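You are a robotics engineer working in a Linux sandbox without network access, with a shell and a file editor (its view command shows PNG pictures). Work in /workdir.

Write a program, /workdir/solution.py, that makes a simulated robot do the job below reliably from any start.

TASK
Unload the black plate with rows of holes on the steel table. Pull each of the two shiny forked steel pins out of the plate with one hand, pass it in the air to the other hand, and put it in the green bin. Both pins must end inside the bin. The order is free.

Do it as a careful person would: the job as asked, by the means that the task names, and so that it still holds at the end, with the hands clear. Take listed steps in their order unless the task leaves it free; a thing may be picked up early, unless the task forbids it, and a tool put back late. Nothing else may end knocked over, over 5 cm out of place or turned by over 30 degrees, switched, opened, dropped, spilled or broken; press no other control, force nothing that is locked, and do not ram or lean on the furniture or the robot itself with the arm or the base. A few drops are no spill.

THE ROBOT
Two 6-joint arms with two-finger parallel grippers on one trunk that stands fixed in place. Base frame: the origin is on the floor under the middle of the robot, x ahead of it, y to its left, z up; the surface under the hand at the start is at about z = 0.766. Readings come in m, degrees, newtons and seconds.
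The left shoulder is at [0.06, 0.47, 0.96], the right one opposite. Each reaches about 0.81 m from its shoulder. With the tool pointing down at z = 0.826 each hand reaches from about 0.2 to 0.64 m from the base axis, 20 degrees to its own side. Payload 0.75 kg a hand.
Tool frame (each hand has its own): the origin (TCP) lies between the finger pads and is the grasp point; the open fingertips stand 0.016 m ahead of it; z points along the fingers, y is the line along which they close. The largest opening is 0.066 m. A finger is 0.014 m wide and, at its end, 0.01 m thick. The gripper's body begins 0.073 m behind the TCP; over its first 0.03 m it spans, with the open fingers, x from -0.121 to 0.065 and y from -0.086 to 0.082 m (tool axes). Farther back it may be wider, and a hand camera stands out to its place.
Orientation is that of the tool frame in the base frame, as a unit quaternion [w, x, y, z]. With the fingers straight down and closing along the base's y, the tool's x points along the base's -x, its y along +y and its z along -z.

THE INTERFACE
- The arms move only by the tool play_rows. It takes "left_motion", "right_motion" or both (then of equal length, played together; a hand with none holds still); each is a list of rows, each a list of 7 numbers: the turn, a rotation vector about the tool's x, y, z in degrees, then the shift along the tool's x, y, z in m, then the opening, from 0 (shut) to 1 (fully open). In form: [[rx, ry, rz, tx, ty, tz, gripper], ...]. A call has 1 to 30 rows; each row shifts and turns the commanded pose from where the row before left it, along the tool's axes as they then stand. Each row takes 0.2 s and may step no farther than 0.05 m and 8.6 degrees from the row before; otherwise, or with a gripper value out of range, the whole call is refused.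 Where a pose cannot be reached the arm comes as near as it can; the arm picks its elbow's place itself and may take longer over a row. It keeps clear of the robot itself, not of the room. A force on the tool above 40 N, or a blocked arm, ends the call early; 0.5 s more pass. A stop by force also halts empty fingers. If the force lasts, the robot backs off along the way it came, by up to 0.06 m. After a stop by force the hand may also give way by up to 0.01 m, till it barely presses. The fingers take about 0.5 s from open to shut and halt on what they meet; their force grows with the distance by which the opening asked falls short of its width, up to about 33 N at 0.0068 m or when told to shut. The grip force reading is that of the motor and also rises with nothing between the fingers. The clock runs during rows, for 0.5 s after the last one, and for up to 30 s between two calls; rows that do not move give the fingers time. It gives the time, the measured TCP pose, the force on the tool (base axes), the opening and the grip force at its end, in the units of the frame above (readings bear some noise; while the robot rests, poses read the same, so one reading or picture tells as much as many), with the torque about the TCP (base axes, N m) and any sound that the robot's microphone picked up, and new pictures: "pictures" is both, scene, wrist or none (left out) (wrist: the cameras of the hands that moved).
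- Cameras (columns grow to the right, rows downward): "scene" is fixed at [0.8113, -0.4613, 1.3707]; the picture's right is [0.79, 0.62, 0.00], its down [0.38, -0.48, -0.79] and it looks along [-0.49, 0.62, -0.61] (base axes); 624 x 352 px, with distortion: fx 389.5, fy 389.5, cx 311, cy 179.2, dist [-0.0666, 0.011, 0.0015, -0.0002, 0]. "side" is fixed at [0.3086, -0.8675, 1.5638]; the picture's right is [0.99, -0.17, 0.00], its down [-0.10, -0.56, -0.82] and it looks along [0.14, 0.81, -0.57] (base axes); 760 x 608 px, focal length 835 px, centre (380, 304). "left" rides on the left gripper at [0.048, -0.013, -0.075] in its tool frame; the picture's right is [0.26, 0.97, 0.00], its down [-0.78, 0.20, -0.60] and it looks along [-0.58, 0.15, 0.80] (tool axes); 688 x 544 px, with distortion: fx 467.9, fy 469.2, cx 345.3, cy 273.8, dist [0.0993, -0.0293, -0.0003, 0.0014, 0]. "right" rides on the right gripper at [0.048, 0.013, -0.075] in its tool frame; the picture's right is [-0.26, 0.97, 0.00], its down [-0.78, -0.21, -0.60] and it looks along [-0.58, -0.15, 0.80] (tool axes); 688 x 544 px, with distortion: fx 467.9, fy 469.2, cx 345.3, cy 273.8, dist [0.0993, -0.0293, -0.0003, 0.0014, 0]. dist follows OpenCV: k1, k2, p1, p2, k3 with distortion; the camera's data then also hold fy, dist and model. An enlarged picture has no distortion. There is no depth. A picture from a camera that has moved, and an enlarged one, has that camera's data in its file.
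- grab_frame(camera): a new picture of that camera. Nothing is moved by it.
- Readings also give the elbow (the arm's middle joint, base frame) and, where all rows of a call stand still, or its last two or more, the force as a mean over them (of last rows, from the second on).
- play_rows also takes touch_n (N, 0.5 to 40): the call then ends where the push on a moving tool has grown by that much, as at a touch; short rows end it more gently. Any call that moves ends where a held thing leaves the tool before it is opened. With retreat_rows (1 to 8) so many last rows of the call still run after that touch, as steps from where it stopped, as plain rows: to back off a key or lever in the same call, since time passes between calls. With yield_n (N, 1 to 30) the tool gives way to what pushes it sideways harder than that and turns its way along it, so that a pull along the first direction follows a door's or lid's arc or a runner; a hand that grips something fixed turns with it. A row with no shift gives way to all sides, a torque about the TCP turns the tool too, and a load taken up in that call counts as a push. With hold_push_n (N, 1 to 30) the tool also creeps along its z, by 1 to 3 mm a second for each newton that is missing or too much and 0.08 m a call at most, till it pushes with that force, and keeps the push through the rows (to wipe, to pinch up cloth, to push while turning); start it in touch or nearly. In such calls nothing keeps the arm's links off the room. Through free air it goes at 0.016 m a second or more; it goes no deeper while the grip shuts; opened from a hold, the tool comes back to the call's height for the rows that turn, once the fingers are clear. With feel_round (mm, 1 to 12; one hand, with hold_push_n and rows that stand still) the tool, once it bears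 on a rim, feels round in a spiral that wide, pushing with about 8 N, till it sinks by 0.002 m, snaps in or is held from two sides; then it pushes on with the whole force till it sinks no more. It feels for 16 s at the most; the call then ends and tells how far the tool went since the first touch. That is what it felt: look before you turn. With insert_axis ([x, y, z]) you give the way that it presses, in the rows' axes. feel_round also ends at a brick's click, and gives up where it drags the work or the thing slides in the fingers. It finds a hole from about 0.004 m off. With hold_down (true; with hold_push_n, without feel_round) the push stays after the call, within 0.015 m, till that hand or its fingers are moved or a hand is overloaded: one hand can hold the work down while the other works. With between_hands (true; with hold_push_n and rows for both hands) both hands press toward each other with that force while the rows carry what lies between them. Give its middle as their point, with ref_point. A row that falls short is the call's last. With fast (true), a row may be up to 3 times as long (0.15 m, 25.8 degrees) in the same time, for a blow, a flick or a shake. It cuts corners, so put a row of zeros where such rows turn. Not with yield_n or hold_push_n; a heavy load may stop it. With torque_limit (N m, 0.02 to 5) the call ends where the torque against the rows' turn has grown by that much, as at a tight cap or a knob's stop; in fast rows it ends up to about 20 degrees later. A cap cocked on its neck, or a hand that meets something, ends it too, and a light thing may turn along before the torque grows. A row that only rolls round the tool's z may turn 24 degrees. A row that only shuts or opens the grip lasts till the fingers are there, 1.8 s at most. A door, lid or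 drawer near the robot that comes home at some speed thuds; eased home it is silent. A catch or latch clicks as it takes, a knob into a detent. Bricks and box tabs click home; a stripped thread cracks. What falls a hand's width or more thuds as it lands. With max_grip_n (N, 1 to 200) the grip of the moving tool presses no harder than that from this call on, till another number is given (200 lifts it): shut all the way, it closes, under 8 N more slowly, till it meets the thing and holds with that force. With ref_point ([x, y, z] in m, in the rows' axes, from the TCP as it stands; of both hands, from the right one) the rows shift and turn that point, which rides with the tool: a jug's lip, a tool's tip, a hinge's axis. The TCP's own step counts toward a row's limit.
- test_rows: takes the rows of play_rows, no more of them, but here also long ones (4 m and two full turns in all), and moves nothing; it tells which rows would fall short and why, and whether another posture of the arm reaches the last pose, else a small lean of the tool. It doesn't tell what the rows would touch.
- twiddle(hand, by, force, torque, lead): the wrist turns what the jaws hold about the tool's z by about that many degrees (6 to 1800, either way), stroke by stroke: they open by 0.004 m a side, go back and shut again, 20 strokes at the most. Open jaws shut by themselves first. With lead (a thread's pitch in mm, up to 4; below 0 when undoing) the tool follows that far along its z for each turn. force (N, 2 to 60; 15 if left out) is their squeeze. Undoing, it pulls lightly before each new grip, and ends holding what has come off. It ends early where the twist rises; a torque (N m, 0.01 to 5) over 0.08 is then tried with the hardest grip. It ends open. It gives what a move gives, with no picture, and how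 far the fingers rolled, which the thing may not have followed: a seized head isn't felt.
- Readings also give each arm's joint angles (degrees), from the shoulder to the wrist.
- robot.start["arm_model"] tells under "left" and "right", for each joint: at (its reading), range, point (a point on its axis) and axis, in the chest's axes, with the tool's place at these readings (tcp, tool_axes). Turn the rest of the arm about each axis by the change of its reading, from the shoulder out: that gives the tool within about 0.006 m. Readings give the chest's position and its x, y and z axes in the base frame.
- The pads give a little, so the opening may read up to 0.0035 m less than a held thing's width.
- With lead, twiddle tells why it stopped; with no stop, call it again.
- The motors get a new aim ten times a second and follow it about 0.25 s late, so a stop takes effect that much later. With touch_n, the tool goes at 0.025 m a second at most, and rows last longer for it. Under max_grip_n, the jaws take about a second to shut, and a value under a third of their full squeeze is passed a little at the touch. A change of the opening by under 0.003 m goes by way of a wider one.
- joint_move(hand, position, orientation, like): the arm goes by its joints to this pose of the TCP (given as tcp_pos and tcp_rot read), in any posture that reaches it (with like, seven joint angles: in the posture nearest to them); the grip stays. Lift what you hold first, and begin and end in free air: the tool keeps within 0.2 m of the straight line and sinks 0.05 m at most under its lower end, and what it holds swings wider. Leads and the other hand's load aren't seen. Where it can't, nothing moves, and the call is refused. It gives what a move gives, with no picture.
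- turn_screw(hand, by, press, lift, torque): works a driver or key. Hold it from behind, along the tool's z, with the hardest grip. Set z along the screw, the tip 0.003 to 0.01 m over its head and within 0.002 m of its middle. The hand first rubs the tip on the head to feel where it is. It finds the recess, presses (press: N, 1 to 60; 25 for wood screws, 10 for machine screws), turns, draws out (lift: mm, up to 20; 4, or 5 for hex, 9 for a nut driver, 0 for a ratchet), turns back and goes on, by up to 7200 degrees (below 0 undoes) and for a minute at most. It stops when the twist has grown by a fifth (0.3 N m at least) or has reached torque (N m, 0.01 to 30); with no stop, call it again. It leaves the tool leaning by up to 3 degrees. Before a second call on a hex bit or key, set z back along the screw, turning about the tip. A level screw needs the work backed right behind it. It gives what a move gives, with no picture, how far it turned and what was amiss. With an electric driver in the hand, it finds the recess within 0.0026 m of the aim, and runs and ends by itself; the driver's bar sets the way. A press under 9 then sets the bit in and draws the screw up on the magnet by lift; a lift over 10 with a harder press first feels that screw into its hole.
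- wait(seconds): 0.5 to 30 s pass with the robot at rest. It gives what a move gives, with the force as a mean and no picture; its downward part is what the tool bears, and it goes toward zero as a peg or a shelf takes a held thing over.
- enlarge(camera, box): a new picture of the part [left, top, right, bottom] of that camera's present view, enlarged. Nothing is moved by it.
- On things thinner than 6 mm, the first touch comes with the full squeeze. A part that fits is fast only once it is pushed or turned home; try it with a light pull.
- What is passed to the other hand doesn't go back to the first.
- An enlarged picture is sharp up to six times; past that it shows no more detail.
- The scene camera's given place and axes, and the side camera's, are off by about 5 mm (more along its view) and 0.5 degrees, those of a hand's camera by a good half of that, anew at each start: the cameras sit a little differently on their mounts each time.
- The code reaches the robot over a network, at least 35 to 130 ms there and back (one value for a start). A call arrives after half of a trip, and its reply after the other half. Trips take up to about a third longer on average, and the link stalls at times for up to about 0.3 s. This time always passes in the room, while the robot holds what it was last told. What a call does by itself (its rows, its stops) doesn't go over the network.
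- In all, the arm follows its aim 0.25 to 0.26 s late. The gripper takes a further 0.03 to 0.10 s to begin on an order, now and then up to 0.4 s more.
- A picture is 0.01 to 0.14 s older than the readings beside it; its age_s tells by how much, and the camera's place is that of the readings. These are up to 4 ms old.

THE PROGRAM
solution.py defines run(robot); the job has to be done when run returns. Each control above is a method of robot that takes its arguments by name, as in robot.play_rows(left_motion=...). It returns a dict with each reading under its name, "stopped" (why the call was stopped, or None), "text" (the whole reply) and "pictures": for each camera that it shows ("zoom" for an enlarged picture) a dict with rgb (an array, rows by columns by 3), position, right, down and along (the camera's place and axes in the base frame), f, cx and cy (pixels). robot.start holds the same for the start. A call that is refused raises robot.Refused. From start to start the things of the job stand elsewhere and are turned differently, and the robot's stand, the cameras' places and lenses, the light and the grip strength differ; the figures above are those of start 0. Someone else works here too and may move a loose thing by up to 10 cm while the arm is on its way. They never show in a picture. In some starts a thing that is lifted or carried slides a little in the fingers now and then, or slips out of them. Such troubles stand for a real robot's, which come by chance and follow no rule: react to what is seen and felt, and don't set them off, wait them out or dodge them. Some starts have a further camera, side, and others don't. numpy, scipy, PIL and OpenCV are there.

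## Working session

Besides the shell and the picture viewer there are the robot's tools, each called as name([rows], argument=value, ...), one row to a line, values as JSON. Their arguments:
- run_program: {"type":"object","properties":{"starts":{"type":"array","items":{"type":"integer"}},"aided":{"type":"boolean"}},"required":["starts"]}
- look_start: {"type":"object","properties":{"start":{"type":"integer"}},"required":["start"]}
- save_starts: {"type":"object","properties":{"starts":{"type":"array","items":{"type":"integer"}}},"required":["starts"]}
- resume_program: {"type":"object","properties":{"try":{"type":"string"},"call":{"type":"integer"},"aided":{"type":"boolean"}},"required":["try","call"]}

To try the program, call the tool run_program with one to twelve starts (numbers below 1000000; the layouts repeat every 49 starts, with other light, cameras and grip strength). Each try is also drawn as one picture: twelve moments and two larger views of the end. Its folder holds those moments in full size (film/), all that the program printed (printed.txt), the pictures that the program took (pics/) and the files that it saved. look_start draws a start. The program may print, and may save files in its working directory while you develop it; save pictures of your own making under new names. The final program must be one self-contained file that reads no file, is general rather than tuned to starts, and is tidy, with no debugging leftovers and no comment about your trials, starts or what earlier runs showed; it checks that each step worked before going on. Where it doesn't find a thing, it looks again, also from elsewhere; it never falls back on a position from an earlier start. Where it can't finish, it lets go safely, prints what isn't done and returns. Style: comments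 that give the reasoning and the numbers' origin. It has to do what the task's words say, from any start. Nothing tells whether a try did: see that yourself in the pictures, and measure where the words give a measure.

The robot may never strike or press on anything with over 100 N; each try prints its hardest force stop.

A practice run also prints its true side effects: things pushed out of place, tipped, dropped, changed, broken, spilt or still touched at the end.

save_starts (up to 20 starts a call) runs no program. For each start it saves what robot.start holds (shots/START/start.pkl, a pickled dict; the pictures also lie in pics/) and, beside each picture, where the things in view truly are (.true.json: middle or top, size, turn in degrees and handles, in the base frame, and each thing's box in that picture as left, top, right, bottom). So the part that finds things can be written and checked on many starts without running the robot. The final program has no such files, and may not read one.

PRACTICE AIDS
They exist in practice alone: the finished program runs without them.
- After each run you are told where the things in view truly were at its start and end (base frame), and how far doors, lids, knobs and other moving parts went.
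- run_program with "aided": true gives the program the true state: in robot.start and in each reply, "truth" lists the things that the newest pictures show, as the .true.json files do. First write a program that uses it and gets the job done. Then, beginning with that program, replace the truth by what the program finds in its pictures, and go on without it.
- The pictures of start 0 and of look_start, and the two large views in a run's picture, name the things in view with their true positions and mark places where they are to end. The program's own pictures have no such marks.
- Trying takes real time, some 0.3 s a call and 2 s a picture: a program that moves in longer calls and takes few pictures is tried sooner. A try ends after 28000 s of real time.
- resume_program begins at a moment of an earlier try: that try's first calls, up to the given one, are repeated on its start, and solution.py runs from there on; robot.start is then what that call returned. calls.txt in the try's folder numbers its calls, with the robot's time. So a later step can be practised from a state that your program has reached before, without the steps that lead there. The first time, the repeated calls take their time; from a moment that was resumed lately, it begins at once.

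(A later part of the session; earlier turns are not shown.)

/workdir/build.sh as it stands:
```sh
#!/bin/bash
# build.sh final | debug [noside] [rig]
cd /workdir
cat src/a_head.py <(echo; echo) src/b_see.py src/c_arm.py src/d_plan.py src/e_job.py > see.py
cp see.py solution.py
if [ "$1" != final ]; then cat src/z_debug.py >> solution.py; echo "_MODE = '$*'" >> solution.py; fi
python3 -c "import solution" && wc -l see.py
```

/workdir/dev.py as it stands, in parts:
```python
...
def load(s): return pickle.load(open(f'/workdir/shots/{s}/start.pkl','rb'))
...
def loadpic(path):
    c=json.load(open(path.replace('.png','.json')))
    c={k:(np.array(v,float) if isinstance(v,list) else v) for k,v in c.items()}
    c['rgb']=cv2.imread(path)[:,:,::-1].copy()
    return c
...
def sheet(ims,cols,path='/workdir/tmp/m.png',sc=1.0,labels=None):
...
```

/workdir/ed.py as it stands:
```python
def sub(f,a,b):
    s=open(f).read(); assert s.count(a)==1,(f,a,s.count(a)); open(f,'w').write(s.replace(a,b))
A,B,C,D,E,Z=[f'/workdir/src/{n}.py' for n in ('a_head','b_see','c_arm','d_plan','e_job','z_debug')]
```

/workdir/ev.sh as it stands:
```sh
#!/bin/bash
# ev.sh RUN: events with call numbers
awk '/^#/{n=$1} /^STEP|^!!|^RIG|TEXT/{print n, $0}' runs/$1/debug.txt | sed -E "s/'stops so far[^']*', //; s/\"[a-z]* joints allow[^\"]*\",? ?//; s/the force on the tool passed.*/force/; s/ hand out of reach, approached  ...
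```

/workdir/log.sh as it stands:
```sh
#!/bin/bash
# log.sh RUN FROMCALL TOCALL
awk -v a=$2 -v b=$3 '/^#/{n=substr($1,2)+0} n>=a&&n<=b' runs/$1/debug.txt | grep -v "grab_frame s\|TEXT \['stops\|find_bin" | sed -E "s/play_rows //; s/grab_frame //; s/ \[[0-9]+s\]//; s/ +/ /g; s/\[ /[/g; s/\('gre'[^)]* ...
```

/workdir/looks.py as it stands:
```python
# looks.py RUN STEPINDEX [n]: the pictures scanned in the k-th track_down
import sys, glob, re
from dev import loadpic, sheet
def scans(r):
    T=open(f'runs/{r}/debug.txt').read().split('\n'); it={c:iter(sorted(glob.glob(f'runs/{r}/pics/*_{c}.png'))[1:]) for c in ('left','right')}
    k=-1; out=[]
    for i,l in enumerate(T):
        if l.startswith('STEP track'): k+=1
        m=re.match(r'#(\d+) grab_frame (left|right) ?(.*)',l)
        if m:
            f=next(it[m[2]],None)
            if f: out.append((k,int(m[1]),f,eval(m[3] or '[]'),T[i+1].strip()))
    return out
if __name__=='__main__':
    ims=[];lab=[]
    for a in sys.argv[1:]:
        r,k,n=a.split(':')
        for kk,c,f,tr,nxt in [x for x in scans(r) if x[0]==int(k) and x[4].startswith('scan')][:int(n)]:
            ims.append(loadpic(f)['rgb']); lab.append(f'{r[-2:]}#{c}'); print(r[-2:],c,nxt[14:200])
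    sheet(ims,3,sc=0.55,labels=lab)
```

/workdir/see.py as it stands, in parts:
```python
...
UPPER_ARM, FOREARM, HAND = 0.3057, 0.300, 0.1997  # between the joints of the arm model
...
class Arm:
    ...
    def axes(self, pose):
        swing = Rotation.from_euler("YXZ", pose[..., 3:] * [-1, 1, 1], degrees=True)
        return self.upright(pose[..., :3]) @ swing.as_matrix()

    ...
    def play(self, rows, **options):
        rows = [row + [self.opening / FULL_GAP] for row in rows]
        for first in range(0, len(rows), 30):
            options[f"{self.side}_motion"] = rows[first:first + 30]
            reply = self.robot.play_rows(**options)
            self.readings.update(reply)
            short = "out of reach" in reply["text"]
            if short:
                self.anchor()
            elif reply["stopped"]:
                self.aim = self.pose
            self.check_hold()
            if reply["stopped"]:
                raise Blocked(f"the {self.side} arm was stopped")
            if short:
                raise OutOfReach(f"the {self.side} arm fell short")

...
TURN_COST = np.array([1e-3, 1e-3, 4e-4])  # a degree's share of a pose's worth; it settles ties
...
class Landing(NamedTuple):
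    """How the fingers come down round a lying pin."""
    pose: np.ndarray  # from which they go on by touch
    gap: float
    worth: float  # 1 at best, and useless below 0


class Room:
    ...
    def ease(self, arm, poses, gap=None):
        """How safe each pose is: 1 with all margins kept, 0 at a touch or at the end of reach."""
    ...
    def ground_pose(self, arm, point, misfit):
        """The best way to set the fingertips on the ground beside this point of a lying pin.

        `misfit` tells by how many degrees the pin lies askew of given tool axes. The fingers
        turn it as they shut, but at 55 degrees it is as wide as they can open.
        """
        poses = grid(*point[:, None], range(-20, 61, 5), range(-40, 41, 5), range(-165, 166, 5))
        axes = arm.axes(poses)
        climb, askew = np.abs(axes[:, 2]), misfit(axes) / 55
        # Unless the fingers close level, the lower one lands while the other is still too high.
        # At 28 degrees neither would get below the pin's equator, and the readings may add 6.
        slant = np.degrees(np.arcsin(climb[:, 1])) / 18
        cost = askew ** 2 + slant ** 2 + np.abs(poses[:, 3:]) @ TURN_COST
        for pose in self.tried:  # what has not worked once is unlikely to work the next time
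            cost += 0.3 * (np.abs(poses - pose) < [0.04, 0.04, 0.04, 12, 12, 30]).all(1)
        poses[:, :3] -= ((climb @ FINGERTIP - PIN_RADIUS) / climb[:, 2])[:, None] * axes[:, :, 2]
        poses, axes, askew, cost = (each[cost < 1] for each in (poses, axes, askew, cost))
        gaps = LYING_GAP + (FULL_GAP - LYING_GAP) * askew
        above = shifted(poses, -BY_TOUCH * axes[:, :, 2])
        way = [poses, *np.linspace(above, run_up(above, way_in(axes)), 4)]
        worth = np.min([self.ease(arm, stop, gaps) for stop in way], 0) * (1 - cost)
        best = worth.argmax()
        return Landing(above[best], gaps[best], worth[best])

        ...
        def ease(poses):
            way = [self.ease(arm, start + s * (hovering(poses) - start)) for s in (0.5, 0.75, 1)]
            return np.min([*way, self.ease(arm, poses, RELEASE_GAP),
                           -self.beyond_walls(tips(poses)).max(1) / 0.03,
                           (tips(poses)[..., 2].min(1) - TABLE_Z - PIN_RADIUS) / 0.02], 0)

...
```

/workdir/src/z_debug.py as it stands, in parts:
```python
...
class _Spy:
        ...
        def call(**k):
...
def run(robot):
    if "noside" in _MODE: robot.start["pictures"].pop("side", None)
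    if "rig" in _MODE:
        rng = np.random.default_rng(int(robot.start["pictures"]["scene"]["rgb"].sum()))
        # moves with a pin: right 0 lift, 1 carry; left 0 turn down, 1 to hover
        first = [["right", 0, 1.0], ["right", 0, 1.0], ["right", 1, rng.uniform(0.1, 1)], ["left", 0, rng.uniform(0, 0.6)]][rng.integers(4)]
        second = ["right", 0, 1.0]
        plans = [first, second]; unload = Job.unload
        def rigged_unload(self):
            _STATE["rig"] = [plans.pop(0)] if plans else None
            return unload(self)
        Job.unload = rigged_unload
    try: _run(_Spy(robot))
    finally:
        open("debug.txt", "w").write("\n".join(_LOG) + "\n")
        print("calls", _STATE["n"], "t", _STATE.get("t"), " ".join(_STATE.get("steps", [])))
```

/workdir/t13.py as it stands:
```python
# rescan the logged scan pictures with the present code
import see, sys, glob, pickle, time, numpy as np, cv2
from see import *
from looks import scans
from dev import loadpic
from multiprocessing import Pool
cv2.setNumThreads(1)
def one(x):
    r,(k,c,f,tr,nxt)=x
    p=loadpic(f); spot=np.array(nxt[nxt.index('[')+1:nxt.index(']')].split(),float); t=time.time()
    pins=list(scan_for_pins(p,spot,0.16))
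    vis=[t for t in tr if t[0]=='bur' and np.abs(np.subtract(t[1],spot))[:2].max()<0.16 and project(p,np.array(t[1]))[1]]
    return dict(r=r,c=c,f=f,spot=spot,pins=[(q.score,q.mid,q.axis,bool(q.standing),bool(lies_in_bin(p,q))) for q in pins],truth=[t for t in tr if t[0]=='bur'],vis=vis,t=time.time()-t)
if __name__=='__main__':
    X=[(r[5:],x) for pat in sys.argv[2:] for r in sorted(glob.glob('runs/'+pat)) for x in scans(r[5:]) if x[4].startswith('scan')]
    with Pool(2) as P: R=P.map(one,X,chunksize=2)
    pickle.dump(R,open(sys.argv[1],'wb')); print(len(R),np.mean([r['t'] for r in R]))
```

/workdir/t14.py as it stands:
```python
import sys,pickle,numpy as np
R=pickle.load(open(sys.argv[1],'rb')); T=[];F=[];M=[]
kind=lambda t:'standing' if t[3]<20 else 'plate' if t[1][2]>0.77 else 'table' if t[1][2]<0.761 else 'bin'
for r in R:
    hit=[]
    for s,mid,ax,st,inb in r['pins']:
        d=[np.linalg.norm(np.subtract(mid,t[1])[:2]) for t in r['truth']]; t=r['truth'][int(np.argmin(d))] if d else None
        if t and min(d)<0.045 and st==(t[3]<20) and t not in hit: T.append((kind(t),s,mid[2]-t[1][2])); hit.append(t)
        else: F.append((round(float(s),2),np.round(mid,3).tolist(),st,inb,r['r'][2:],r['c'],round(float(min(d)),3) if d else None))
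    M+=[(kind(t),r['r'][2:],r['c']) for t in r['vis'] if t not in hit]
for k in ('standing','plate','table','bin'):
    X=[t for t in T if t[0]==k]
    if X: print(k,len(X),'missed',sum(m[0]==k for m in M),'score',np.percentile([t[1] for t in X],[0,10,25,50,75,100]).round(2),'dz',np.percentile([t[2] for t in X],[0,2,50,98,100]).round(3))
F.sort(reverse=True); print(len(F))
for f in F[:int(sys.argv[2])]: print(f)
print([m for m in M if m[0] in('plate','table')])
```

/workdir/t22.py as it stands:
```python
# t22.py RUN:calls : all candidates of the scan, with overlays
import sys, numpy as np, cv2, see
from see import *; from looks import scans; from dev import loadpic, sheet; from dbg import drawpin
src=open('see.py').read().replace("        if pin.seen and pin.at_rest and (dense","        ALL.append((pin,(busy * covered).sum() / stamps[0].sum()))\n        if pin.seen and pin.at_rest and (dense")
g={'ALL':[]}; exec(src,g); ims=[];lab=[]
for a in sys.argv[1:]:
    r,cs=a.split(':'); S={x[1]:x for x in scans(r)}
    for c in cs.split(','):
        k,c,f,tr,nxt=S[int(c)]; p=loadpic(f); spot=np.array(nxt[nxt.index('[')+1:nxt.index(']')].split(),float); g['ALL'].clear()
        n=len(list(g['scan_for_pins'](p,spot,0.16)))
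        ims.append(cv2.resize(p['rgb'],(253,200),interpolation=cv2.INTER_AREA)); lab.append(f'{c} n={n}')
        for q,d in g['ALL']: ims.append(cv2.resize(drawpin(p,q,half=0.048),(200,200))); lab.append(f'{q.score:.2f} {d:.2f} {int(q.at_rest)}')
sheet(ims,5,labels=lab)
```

View /workdir/tmp/m.png

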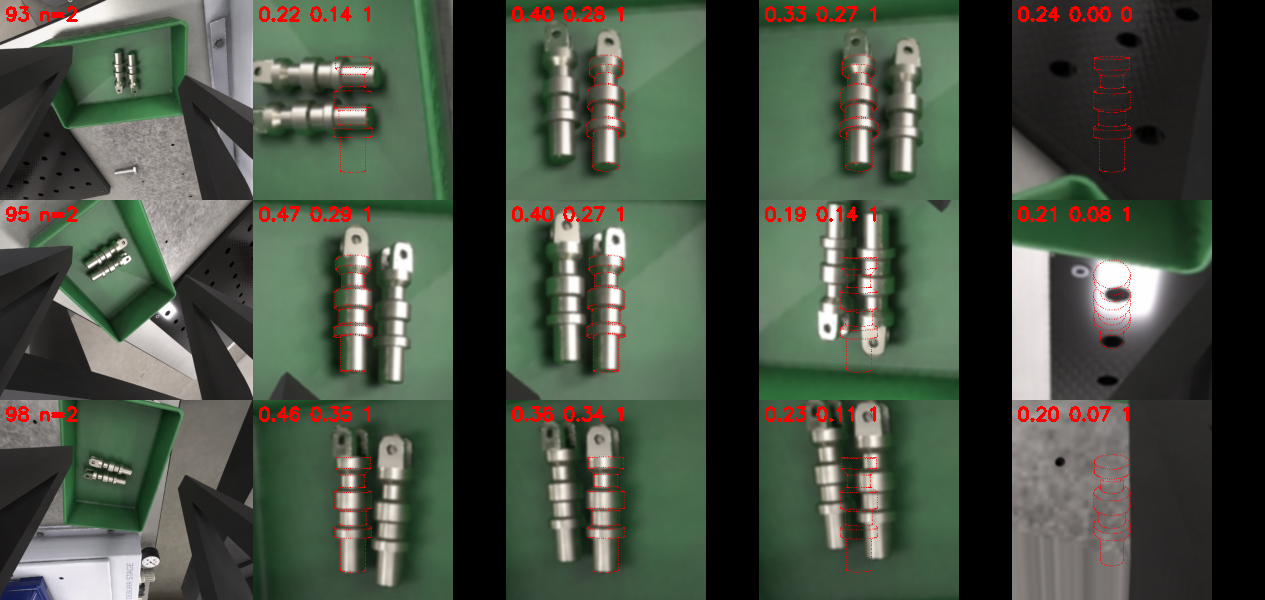

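```bash
cd /workdir && python3 - <<'E'
from ed import *
sub(D,'''        cost = askew ** 2 + slant ** 2 + np.abs(poses[:, 3:]) @ TURN_COST
''','''        # Over the last 6 cm of its reach, the arm's own friction can read as a 40 N blow.
        span = np.linalg.norm(point - HAND * axes[:, :, 2] - arm.shoulder, axis=1)
        stretch = np.maximum(span - 0.54, 0) / 0.1
        cost = askew ** 2 + slant ** 2 + stretch ** 2 + np.abs(poses[:, 3:]) @ TURN_COST
''')
E
./build.sh debug; python3 - <<'E'
import pickle
print([s for s in range(69) if 'side' not in pickle.load(open(f'/workdir/shots/{s}/start.pkl','rb'))['pictures']])
E
cat t6.py | head -30; (python3 t13.py tmp/s3.pkl '017*' && python3 t14.py tmp/s3.pkl 8) 2>&1 | cut -c1-200
```

```text
1168 see.py
[]
from dev import load,truth; from see import *; import time
np.set_printoptions(precision=3,suppress=True,linewidth=200)
class R: pass
def setup(s):
    d=load(s);T=truth(s); r=R(); r.start=d
    pins=sorted([t['centre'] for t in T if t['name'].endswith(' pin')],key=lambda c:c[1]); b=[t for t in T if t['name'].endswith(' bin')][0]
    off=np.array(pins[0][:2])-[0.555,-0.18]
    if off[1]>0.1: off[1]-=0.185
    j=Job(r); j.room.plate=Place(np.array([0.448,-0.18])+off,0); j.room.bin=Place(np.array(b['centre'][:2]),b['yaw'])
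    return j,off
if __name__=='__main__':
  for s in (0,1,3,4,6,9,12,16,20,24,25,26,29,35,48):
    j,off=setup(s); room=j.room
    room.waiting=[Pin(np.r_[np.array([0.555,0.005])+off,0.784],UP)]
    views=[room.view_pose(j.left,np.r_[room.bin.xy,PLATE_Z],r) for r in (0,120,-120)]
    ax=np.array([-np.sin(np.radians(80)),0,-np.cos(np.radians(80))]); j.left.pin=Pin(ax*0.018,ax)
    j.left.readings['left_finger_gap']=0.018; j.left.aim=np.r_[OPEN_SPACE,10,0,0]
    try: dr=room.drop_pose(j.left); e=(room.ease(j.left,dr[None],0.035)[0],room.ease(j.left,hovering(dr)[None])[0],dr[2]+(j.left.axes(dr)@j.left.pin.mid)[2])
    except Failed as f: dr=f;e=0
    print(s,room.bin.xy,room.bin.yaw,np.round(dr,2),np.round(e,3),[None if v is None else (round(float(v[2]),2),int(v[3]),int(v[5])) for v in views])
64 14.801442943513393
standing 41 missed 0 score [0.41 0.54 0.58 0.63 0.68 0.73] dz [-0.011 -0.004  0.01   0.021  0.021]
plate 1 missed 0 score [0.42 0.42 0.42 0.42 0.42 0.42] dz [-0.001 -0.001 -0.001 -0.001 -0.001]
bin 34 missed 7 score [0.27 0.33 0.36 0.39 0.45 0.49] dz [-0.019 -0.018 -0.007  0.003  0.004]
4
(0.35, [0.328, 0.195, 0.761], False, True, '7_start30', 120, 0.022)
(0.34, [0.571, 0.183, 0.771], False, True, '7_start35', 99, 0.033)
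(0.34, [0.57, 0.21, 0.77], False, True, '7_start35', 97, 0.017)
(0.27, [0.568, 0.159, 0.753], False, False, '7_start35', 99, 0.054)
[]
```

```bash
cd /workdir && python3 t22.py 017_start30:120 017_start35:97,99
```

```text
(no output)
```

View /workdir/tmp/m.png

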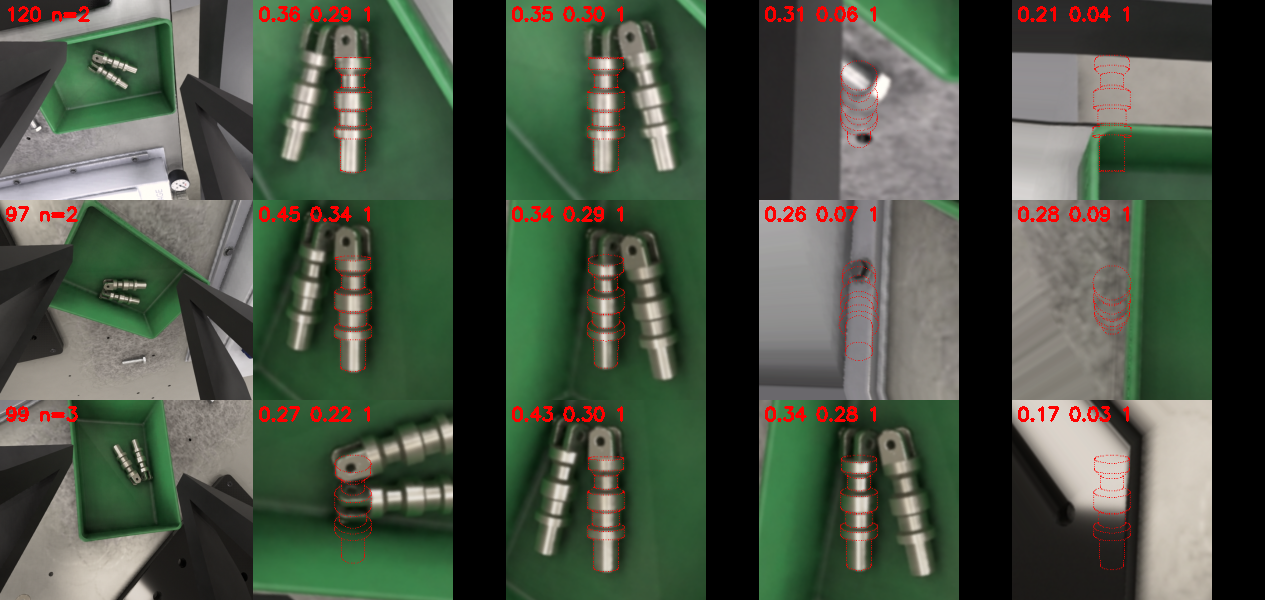

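```bash
cd /workdir && python3 - <<'E'
from ed import *
sub(D,'''        poses, axes, askew, cost = (each[cost < 1] for each in (poses, axes, askew, cost))
''','''        useful = cost <= max(cost.min(), 1)
        poses, axes, askew, cost = (each[useful] for each in (poses, axes, askew, cost))
''')
sub(D,'''        worth = np.min([self.ease(arm, stop, gaps) for stop in way], 0) * (1 - cost)
''','''        worth = np.min([self.ease(arm, stop, gaps) for stop in way], 0) * np.maximum(1 - cost, 0)
''')
sub(D,"worth: float  # 1 at best, and useless below 0","worth: float  # 1 at best, and useless from 0 down")
sub(Z,'''        second = ["right", 0, 1.0]''','''        second = ["right", 0, 1.0]
        if "lift" in _MODE: first = list(second)''')
E
./build.sh debug noside rig lift; awk 'length>100{print FILENAME": "FNR}' src/[a-e]*.py
```

```text
1169 see.py
```

run_program(starts=[36,37,38,39,40,41], aided=true)

```text
start 36: the program ran to its end; ended at 753 s after 180 calls; force stops 0; side effects: none; picture: runs/018_start36/film.png
truly, at the start (base frame, m): burred steel pin middle [0.555, 0.055, 0.784], turned -80.0 degrees; green parts bin middle [0.361, 0.265, 0.78], turned -87.0 degrees; burred steel pin middle [0.555, -0.13, 0.784], turned -65.0 degrees; bolt middle [0.6, 0.23, 0.759], turned -90.0 degrees; blue bench buffer middle [0.538, 0.55, 0.94], slid to 0.0 (shut 0.0, open 0.018); cream regulator knob middle [0.23, 0.511, 0.785], turned to 135.0 degrees (shut 0.0, open 270.0)
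truly, at the end (base frame, m): burred steel pin middle [0.607, 0.153, 0.759], turned 6.0 degrees; green parts bin middle [0.361, 0.265, 0.78], turned -87.0 degrees; burred steel pin middle [0.343, 0.252, 0.763], turned 44.0 degrees; cream regulator knob middle [0.23, 0.511, 0.785], turned to 135.0 degrees (shut 0.0, open 270.0); black air knob middle [0.241, 0.568, 0.783], turned to 0.0 degrees (shut 0.0, open 90.0); bolt middle [0.6, 0.23, 0.759], turned -90.0 degrees; blue bench buffer middle [0.538, 0.55, 0.94], slid to 0.0 (shut 0.0, open 0.018)
truly, parts that move: blue bench buffer slides from 0 (shut) to 18 (open) mm: 0 at the start, 0 to 0 on the way, 0 at the end; cream regulator knob turns from 0 (shut) to 270 (open) degrees: 135 at the start, 135 to 135 on the way, 135 at the end; black air knob turns from 0 (shut) to 90 (open) degrees: 0 at the start, 0 to 0 on the way, 0 at the end; buffer wheel spindle turns from 0 (shut) to 360 (open) degrees: -0 at the start, -0 to -0 on the way, -0 at the end
Setback: the right hand missed the pin or lost it.
Setback: the right hand missed the pin or lost it.
Setback: the left hand has no room beside the pin.
Setback: the left hand has no room beside the pin.
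Setback: the left hand has no room beside the pin.
Setback: the left hand has no room beside the pin.
Setback: the left hand has no room beside the pin.
Setback: the left hand has no room beside the pin.
Setback: the left hand has no room beside the pin.
Setback: the left hand has no room beside the pin.
Not done: 1 of the two pins did not arrive in the bin.
calls 180 t 752.6 trac pickR !Dropped trac pickR pass put_ trac trac pickR !Dropped trac pickL !Failed trac pickL !Failed trac pickL !Failed trac pickL !Failed trac pickL !Failed trac pickL !Failed trac pickL !Failed trac pickL !Failed

start 37: the program ran to its end; ended at 372 s after 152 calls; force stops 0; side effects: none; picture: runs/018_start37/film.png
truly, at the start (base frame, m): burred steel pin middle [0.555, 0.055, 0.784], turned -80.0 degrees; green parts bin middle [0.405, 0.193, 0.78], turned 91.0 degrees; burred steel pin middle [0.555, -0.13, 0.784], turned -65.0 degrees; bolt middle [0.638, 0.23, 0.759], turned -90.0 degrees; blue bench buffer middle [0.538, 0.55, 0.94], slid to 0.0 (shut 0.0, open 0.018); cream regulator knob middle [0.229, 0.511, 0.785], turned to 135.0 degrees (shut 0.0, open 270.0)
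truly, at the end (base frame, m): burred steel pin middle [0.347, 0.166, 0.763], turned 76.0 degrees; green parts bin middle [0.405, 0.193, 0.78], turned 91.0 degrees; burred steel pin middle [0.398, 0.193, 0.763], turned 3.0 degrees; cream regulator knob middle [0.229, 0.511, 0.785], turned to 135.0 degrees (shut 0.0, open 270.0); black air knob middle [0.241, 0.568, 0.783], turned to 0.0 degrees (shut 0.0, open 90.0)
truly, parts that move: blue bench buffer slides from 0 (shut) to 18 (open) mm: 0 at the start, 0 to 0 on the way, 0 at the end; cream regulator knob turns from 0 (shut) to 270 (open) degrees: 135 at the start, 135 to 135 on the way, 135 at the end; black air knob turns from 0 (shut) to 90 (open) degrees: 0 at the start, 0 to 0 on the way, 0 at the end; buffer switch turns from 0 (shut) to 45 (open) degrees: 0 at the start, 0 to 0 on the way, 0 at the end; buffer wheel spindle turns from 0 (shut) to 360 (open) degrees: -0 at the start, -0 to -0 on the way, -0 at the end
Setback: the right hand missed the pin or lost it.
Setback: the right hand missed the pin or lost it.
Both pins lie in the bin.
calls 152 t 371.6 trac pickR !Dropped trac pickR lay_R trac pickR pass put_ trac trac pickR !Dropped trac pickR pass put_ trac

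start 38: the program ran to its end; ended at 642 s after 209 calls; force stops 4, the hardest at 57 N; side effects: none; picture: runs/018_start38/film.png
truly, at the start (base frame, m): burred steel pin middle [0.555, 0.005, 0.784], turned -80.0 degrees; green parts bin middle [0.356, 0.202, 0.78], turned 89.0 degrees; burred steel pin middle [0.555, -0.18, 0.784], turned -65.0 degrees
truly, at the end (base frame, m): burred steel pin middle [0.312, 0.149, 0.763], turned 76.0 degrees; green parts bin middle [0.366, 0.185, 0.78], turned 88.0 degrees; burred steel pin middle [0.341, 0.219, 0.763], turned 72.0 degrees; cream regulator knob middle [0.229, 0.461, 0.785], turned to 135.0 degrees (shut 0.0, open 270.0); black air knob middle [0.241, 0.518, 0.783], turned to 0.0 degrees (shut 0.0, open 90.0); blue bench buffer middle [0.538, 0.5, 0.94], slid to 0.0 (shut 0.0, open 0.018)
truly, parts that move: cream regulator knob turns from 0 (shut) to 270 (open) degrees: 135 at the start, 135 to 135 on the way, 135 at the end; black air knob turns from 0 (shut) to 90 (open) degrees: 0 at the start, 0 to 0 on the way, 0 at the end; blue bench buffer slides from 0 (shut) to 18 (open) mm: 0 at the start, 0 to 0 on the way, 0 at the end; buffer wheel spindle turns from 0 (shut) to 360 (open) degrees: -0 at the start, -0 to -0 on the way, -0 at the end; buffer switch turns from 0 (shut) to 45 (open) degrees: 0 at the start, 0 to 0 on the way, 0 at the end
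Setback: the right hand missed the pin or lost it.
Setback: the left arm was stopped.
Setback: the left arm was stopped.
Setback: the left arm was stopped.
Setback: the left arm was stopped.
Setback: the right hand missed the pin or lost it.
Both pins lie in the bin.
calls 209 t 641.5 trac pickR !Dropped trac pickR pass put_ !Blocked put_ !Blocked put_ !Blocked put_ !Blocked put_ trac trac pickR !Dropped trac pickR lay_R trac pickR pass put_ trac

start 39: the program ran to its end; ended at 486 s after 199 calls; force stops 2, the hardest at 40 N; side effects: none; picture: runs/018_start39/film.png
truly, at the start (base frame, m): burred steel pin middle [0.555, 0.005, 0.784], turned -80.0 degrees; green parts bin middle [0.402, 0.166, 0.78], turned -117.0 degrees; burred steel pin middle [0.555, -0.18, 0.784], turned -65.0 degrees; cream regulator knob middle [0.229, 0.461, 0.785], turned to 135.0 degrees (shut 0.0, open 270.0); blue bench buffer middle [0.538, 0.5, 0.94], slid to 0.0 (shut 0.0, open 0.018)
truly, at the end (base frame, m): burred steel pin middle [0.555, 0.005, 0.784], turned -80.0 degrees; green parts bin middle [0.402, 0.166, 0.78], turned -117.0 degrees; burred steel pin middle [0.419, 0.176, 0.763], turned 166.0 degrees; cream regulator knob middle [0.229, 0.461, 0.785], turned to 135.0 degrees (shut 0.0, open 270.0); black air knob middle [0.241, 0.518, 0.783], turned to 0.0 degrees (shut 0.0, open 90.0); blue bench buffer middle [0.538, 0.5, 0.94], slid to 0.0 (shut 0.0, open 0.018)
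truly, parts that move: cream regulator knob turns from 0 (shut) to 270 (open) degrees: 135 at the start, 135 to 135 on the way, 135 at the end; blue bench buffer slides from 0 (shut) to 18 (open) mm: 0 at the start, 0 to 0 on the way, 0 at the end; black air knob turns from 0 (shut) to 90 (open) degrees: 0 at the start, 0 to 0 on the way, 0 at the end; buffer switch turns from 0 (shut) to 45 (open) degrees: 0 at the start, 0 to 0 on the way, 0 at the end; buffer wheel spindle turns from 0 (shut) to 360 (open) degrees: -0 at the start, -0 to -0 on the way, -0 at the end
Setback: the right hand missed the pin or lost it.
Setback: the right hand lost sight of the pin.
Setback: the right hand missed the pin or lost it.
Setback: the left hand lost sight of the pin.
Setback: the left hand lost sight of the pin.
Setback: the right hand lost sight of the pin.
Setback: the right hand lost sight of the pin.
Setback: the right hand lost sight of the pin.
Setback: the right hand lost sight of the pin.
Setback: the right hand lost sight of the pin.
Setback: the right hand lost sight of the pin.
Setback: the right hand lost sight of the pin.
Setback: the right hand lost sight of the pin.
Setback: the right hand lost sight of the pin.
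Not done: 1 of the two pins did not arrive in the bin.
calls 199 t 486.1 trac pickR !Dropped trac pickR !Failed trac pickR pass !Dropped trac pickR pass !Failed pass !Blocked !Blocked !Failed pass put_ trac trac pickR !Failed trac pickR !Failed trac pickR !Failed trac pickR !Failed trac pickR !Failed trac pickR !Failed trac pickR !Failed trac pickR !Failed trac pickR !Failed

start 40: the program ran to its end; ended at 401 s after 159 calls; force stops 0; side effects: none; picture: runs/018_start40/film.png
truly, at the start (base frame, m): burred steel pin middle [0.555, 0.005, 0.784], turned -80.0 degrees; green parts bin middle [0.367, 0.249, 0.78], turned -91.0 degrees; burred steel pin middle [0.555, -0.18, 0.784], turned -65.0 degrees; cream regulator knob middle [0.23, 0.461, 0.785], turned to 135.0 degrees (shut 0.0, open 270.0); bolt middle [0.6, 0.18, 0.759], turned -90.0 degrees; blue bench buffer middle [0.538, 0.5, 0.94], slid to 0.0 (shut 0.0, open 0.018)
truly, at the end (base frame, m): burred steel pin middle [0.321, 0.257, 0.763], turned -92.0 degrees; green parts bin middle [0.367, 0.249, 0.78], turned -91.0 degrees; burred steel pin middle [0.351, 0.232, 0.763], turned 130.0 degrees; cream regulator knob middle [0.23, 0.461, 0.785], turned to 135.0 degrees (shut 0.0, open 270.0); blue bench buffer middle [0.538, 0.5, 0.94], slid to 0.0 (shut 0.0, open 0.018); bolt middle [0.6, 0.18, 0.759], turned -90.0 degrees
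truly, parts that move: cream regulator knob turns from 0 (shut) to 270 (open) degrees: 135 at the start, 135 to 135 on the way, 135 at the end; blue bench buffer slides from 0 (shut) to 18 (open) mm: 0 at the start, 0 to 0 on the way, 0 at the end; buffer wheel spindle turns from 0 (shut) to 360 (open) degrees: -0 at the start, -0 to -0 on the way, -0 at the end; buffer switch turns from 0 (shut) to 45 (open) degrees: 0 at the start, 0 to 0 on the way, 0 at the end
Setback: the right hand missed the pin or lost it.
Setback: the right hand missed the pin or lost it.
Both pins lie in the bin.
calls 159 t 400.6 trac pickR !Dropped trac pickR lay_R trac pickR pass put_ trac trac pickR !Dropped trac pickR pass put_ trac

start 41: the program ran to its end; ended at 331 s after 129 calls; force stops 0; side effects: none; picture: runs/018_start41/film.png
truly, at the start (base frame, m): burred steel pin middle [0.555, 0.005, 0.784], turned -80.0 degrees; green parts bin middle [0.334, 0.19, 0.78], turned -71.0 degrees; burred steel pin middle [0.555, -0.18, 0.784], turned -65.0 degrees; bolt middle [0.55, 0.254, 0.759], turned -90.0 degrees; cream regulator knob middle [0.23, 0.461, 0.785], turned to 135.0 degrees (shut 0.0, open 270.0); blue bench buffer middle [0.538, 0.5, 0.94], slid to 0.0 (shut 0.0, open 0.018)
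truly, at the end (base frame, m): burred steel pin middle [0.297, 0.156, 0.763], turned 35.0 degrees; green parts bin middle [0.334, 0.19, 0.78], turned -71.0 degrees; burred steel pin middle [0.323, 0.186, 0.763], turned -162.0 degrees; cream regulator knob middle [0.23, 0.461, 0.785], turned to 135.0 degrees (shut 0.0, open 270.0); bolt middle [0.55, 0.254, 0.759], turned -90.0 degrees; blue bench buffer middle [0.538, 0.5, 0.94], slid to 0.0 (shut 0.0, open 0.018)
truly, parts that move: cream regulator knob turns from 0 (shut) to 270 (open) degrees: 135 at the start, 135 to 135 on the way, 135 at the end; blue bench buffer slides from 0 (shut) to 18 (open) mm: 0 at the start, 0 to 0 on the way, 0 at the end; buffer wheel spindle turns from 0 (shut) to 360 (open) degrees: -0 at the start, -0 to -0 on the way, -0 at the end
Setback: the right hand missed the pin or lost it.
Setback: the right hand missed the pin or lost it.
Both pins lie in the bin.
calls 129 t 331.0 trac pickR !Dropped trac pickR pass put_ trac trac pickR !Dropped trac pickR pass put_ trac
```

```bash
cd /workdir && ./ev.sh 018_start39 | cut -c1-1000; n=$(./ev.sh 018_start39 | tr ';' '\n' | grep pick_up | tail -9 | head -1 | cut -d' ' -f1 | tr -d '#'); ./log.sh 018_start39 $((n-3)) $((n+14)) 150
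```

```text
#12 track_down;#14 pick_up right ;#26 RIG drop right [ 0.558 -0.191 0.857 42.656 -0.328 4.747];#26 Dropped the right hand missed the pin or lost it;#28 track_down;#34 pick_up right ;#40 Failed the right hand lost sight of the pin;#41 track_down;#47 pick_up right ;#60 pass_over;#61 TEXT ['stopped in row 14 (right hand): the held thing left the tool; the commanded pose is now the measured one'];#61 Dropped the right hand missed the pin or lost it;#62 track_down;#70 pick_up right ;#83 pass_over;#88 Failed the left hand lost sight of the pin;#89 pass_over;#96 TEXT ['stopped in row 10 (left hand): force;#96 Blocked the left arm was stopped;#98 TEXT ['stopped in row 4 (left hand): force;#98 Blocked the left arm was stopped;#99 Failed the left hand lost sight of the pin;#100 pass_over;#113 put_in_bin;#121 TEXT ['heard: thud', 'stops so far: 2, the hardest at 40 N'];#122 track_down;#125 track_down;#129 pick_up right ;#133 Failed the right hand lost sight of the pin;#134 track_down;#137 pick_up
#126 l [.24 .219 1.001] gap .0655 F [7 -14 2] q [55 -9 111 -1 77 0] 
#127 r [.499 -.106 .9 ] gap .0501 F [-22 -17 -3] q [39 43 55 2 75 0] 
#128 r [.5 -.106 .9 ] gap .0662 F [-20 -17 -3] q [39 43 55 2 75 0] 
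#129 right [([.555, .005, .784], -80.0, 0), ([.419, .176, .763], 166.0, 91)]
 scan at [.544 .003 .766] []
 saw .60 [.553 .004 .79 ] [. -.1 1. ] 
STEP pick_up right 
#130 r [.501 -.107 .9 ] gap .0499 F [-1 0 4] q [39 43 55 2 75 0] 
#131 r [.49 -.118 .853] gap .0499 F [15 10 -6] q [39 28 101 3 10 4] 
#132 r [.509 -.102 .826] gap .0499 F [-12 -8 6] q [39 35 96 5 7 2] 
#133 right [([.555, .005, .784], -80.0, 0), ([.419, .176, .763], 166.0, 91)]
 fit_pin .25 [.603 .01 .784] ax [.137 .038 .99 ] moved [50 6 -6]
!! raise Failed the right hand lost sight of the pin
#134 r [.51 -.102 .827] gap .0499 F [-8 -5 5] q [39 35 96 5 7 2] 
STEP track_down
#135 r [.509 -.106 .898] gap .0499 F [-22 -18 -3] q [39 45 52 2 76 0] 
#136 r [.509 -.105 .897] gap .0661 F [-22 -18 -2] q [39 45 51 2 77 0] 
#137 right [([.555, .005, .784], -80.0, 0), ([.419, .176, .763], 166.0, 91)]
 scan at [.553 .004 .766] []
 saw .61 [.554 .005 .79 ] [. -.1 1. ] 
STEP pick_up right 
#138 r [.51 -.106 .896] gap .0498 F [4 3 4] q [38 46 51 2 76 0] 
#139 r [.491 -.118 .852] gap .0498 F [16 10 -7] q [39 29 101 4 10 3] 
#140 r [.509 -.102 .826] gap .0498 F [-13 -8 5] q [39 35 96 6 7 1] 
#141 right [([.555, .005, .784], -80.0, 0), ([.419, .176, .763], 166.0, 91)]
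 fit_pin .26 [.614 .02 .781] ax [.128 -.008 .992] moved [60 15 -9]
!! raise Failed the right hand lost sight of the pin
#142 r [.51 -.102 .826] gap .0498 F [-10 -7 6] q [39 35 96 6 7 1] 
STEP track_down
#143 r [.51 -.105 .898] gap .0498 F [-23 -17 -3] q [38 45 51 2 76 0] 
```

```bash
cd /workdir && awk '/^#/{n=substr($1,2)+0} (n<12&&/find_/)||(n>58&&n<100&&!/grab_frame s|TEXT|fit_pin|side_grip/)' runs/018_start38/debug.txt | sed -E "s/ +/ /g; s/array//; s/play_rows //; s/([^0-9])0\./\1./g; s/\('bur', \[.555, .005, .784\][^)]*\),? ?//; s/the force on the tool passed.*//; s/ t[0-9.]+//" | cut -c1-150
```

```text
 find_plate (([ .44 , -.186]), -1.5) [5s]
 find_bin 1 (([.34, .2 ]), -90.0) [4s]
 find_bin 2 (([.344, .208]), -90.0) [13s]
#59 l [.313 .205 .867] gap .0164 F [ 10 -12 0] q [ 46 18 105 1 67 -2] 
#60 grab_frame left [('gre', [.356, .202, .78], 89.0, 0), ('bur', [.323, .187, .873], 68.0, 93)]
 find_bin 2 (([.276, .208]), -90.0) [10s]
 drop_pose [ .284 .214 .788 -10.944 -.513 2.863] ease [1.] pin z .787 [5s]
#62 l [.285 .215 .869] gap .0164 F [ 10 -12 0] q [ 48 15 110 0 67 -3] 
#63 grab_frame left [('gre', [.356, .202, .78], 89.0, 0), ('bur', [.293, .196, .874], 74.0, 95)]
 find_bin 2 (([.272, .208]), -90.0) [5s]
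#65 l [.286 .205 .823] gap .0164 F [-2 2 2] q [ 49 19 114 0 55 -3] stopped in row 9 (left hand): 
!! raise Blocked the left arm was stopped
#66 l [.278 .22 .867] gap .0164 F [ 0 1 -4] q [ 49 14 111 -1 67 -3] 
STEP put_in_bin
#67 l [.359 .003 .892] gap .0164 F [-11 19 0] q [58 38 66 0 67 0] 
 find_bin 1 (([.272, .204]), -90.0) [3s]
 drop_pose [ .279 .208 .788 -11.274 -.357 -.11 ] ease [1.] pin z .787 [3s]
#69 l [.28 .208 .869] gap .0164 F [ 8 -11 0] q [ 50 15 109 -1 68 0] 
#70 grab_frame left [('gre', [.359, .198, .78], 89.0, 0), ('bur', [.288, .189, .874], 75.0, 96)]
 find_bin 2 (([.272, .204]), -90.0) [6s]
#72 l [.283 .204 .825] gap .0164 F [-4 4 1] q [ 50 20 112 0 58 -1] stopped in row 9 (left hand): 
!! raise Blocked the left arm was stopped
#73 l [.277 .213 .866] gap .0164 F [-2 2 -4] q [ 50 15 110 -1 67 1] 
STEP put_in_bin
#74 l [.359 .002 .894] gap .0163 F [-13 21 -1] q [58 38 66 -1 67 0] 
 find_bin 1 (([.268, .2 ]), -90.0) [3s]
 drop_pose [ .278 .205 .788 -11.129 -.108 -.376] ease [1.] pin z .787 [5s]
#76 l [.279 .204 .869] gap .0163 F [ 9 -12 0] q [ 51 15 109 0 68 1] 
#77 grab_frame left [('gre', [.361, .194, .78], 89.0, 0), ('bur', [.286, .186, .872], 89.0, 103)]
 find_bin 2 (([.264, .2 ]), -90.0) [5s]
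#79 l [.281 .198 .825] gap .0163 F [-3 4 0] q [ 51 20 112 0 57 0] stopped in row 9 (left hand): 
!! raise Blocked the left arm was stopped
#80 l [.272 .21 .866] gap .0163 F [-2 2 -4] q [ 51 15 110 0 68 1] 
STEP put_in_bin
#81 l [.36 .004 .893] gap .0163 F [-12 20 1] q [57 38 66 0 67 0] 
 find_bin 1 (([.264, .196]), -90.0) [3s]
 drop_pose [ .287 .203 .788 -11.126 -.531 1.597] ease [1.] pin z .787 [3s]
#83 l [.286 .202 .869] gap .0163 F [ 10 -13 0] q [ 50 16 107 -1 68 -1] 
#84 grab_frame left [('gre', [.364, .189, .78], 88.0, 0), ('bur', [.293, .184, .87], 95.0, 107)]
 find_bin 2 (([.264, .196]), -90.0) [7s]
#86 l [.291 .196 .824] gap .0163 F [-3 4 -1] q [ 50 21 110 0 58 -2] stopped in row 9 (left hand): 
!! raise Blocked the left arm was stopped
#87 l [.284 .207 .865] gap .0163 F [-2 2 -4] q [ 50 17 108 -1 68 -1] 
STEP put_in_bin
#88 l [.359 .001 .892] gap .0163 F [-12 22 0] q [58 38 66 -1 67 0] 
 find_bin 1 (([.352, .184]), -90.0) [5s]
 drop_pose [ .318 .188 .788 -9.468 -1.408 .422] ease [1.] pin z .787 [3s]
#90 l [.317 .186 .867] gap .0163 F [ 9 -12 -1] q [ 49 21 100 -2 69 1] 
#91 grab_frame left [('gre', [.366, .185, .78], 88.0, 0), ('bur', [.325, .169, .87], 94.0, 106)]
 find_bin 2 (([.36 , .188]), -90.0) [8s]
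#93 l [.327 .192 .793] gap .0163 F [ 2 -4 5] q [ 47 29 104 -2 56 1] 
#94 l [.328 .193 .792] gap .0354 F [ 1 -1 5] q [ 47 29 104 -2 56 1] 
#95 l [.323 .197 .864] gap .0354 F [-1 3 -9] q [ 47 21 101 -2 70 1] 
STEP track_down
#96 l [.308 .235 .934] gap .0354 F [ 9 -11 0] q [ 44 2 112 -1 67 0] 
#97 l [.309 .236 .934] gap .0661 F [ 11 -10 1] q [ 44 2 112 -1 66 0] 
#98 grab_frame left [('gre', [.366, .185, .78], 88.0, 0), ('bur', [.333, .197, .763], -109.0, 91)]
 scan_for_pins at [.36 .188 .766] [] [0s]
 saw .42 [.34 .209 .753] [ .9 -.4 -. ] bin
STEP track_down
#99 l [.238 .221 .994] gap .0661 F [ 0 2 -10] q [ 55 -7 111 -1 78 0] 
```

```bash
cd /workdir && cat > t23.py <<'E'
# t23.py RUN:call[s] : hand pictures by call number ('s' after the number: next scene picture)
import sys,glob,re,numpy as np,cv2
from looks import scans; from dev import loadpic, sheet
def pic(r,c,cam=None):
    T=[l for l in open(f'runs/{r}/debug.txt') if 'grab_frame' in l]
    l=[l for l in T if l.startswith(f'#{c} ')][0]; cam=l.split()[2]
    k=[x for x in T if x.split()[2]==cam].index(l)
    return loadpic(sorted(glob.glob(f'runs/{r}/pics/*_{cam}.png'))[1:][k])
if __name__=='__main__':
    ims=[];lab=[]
    for a in sys.argv[1:]:
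        r,cs=a.split(':')
        for c in cs.split(','):
            p=pic(r,int(c))['rgb']; ims.append(cv2.resize(p,(480,round(480*p.shape[0]/p.shape[1])),interpolation=cv2.INTER_AREA)); lab.append(f'{r[-2:]}#{c}')
    sheet(ims,3,labels=lab)
E
python3 t23.py 018_start38:60,61,63 018_start39:133,88,99
```

```text
(no output)
```

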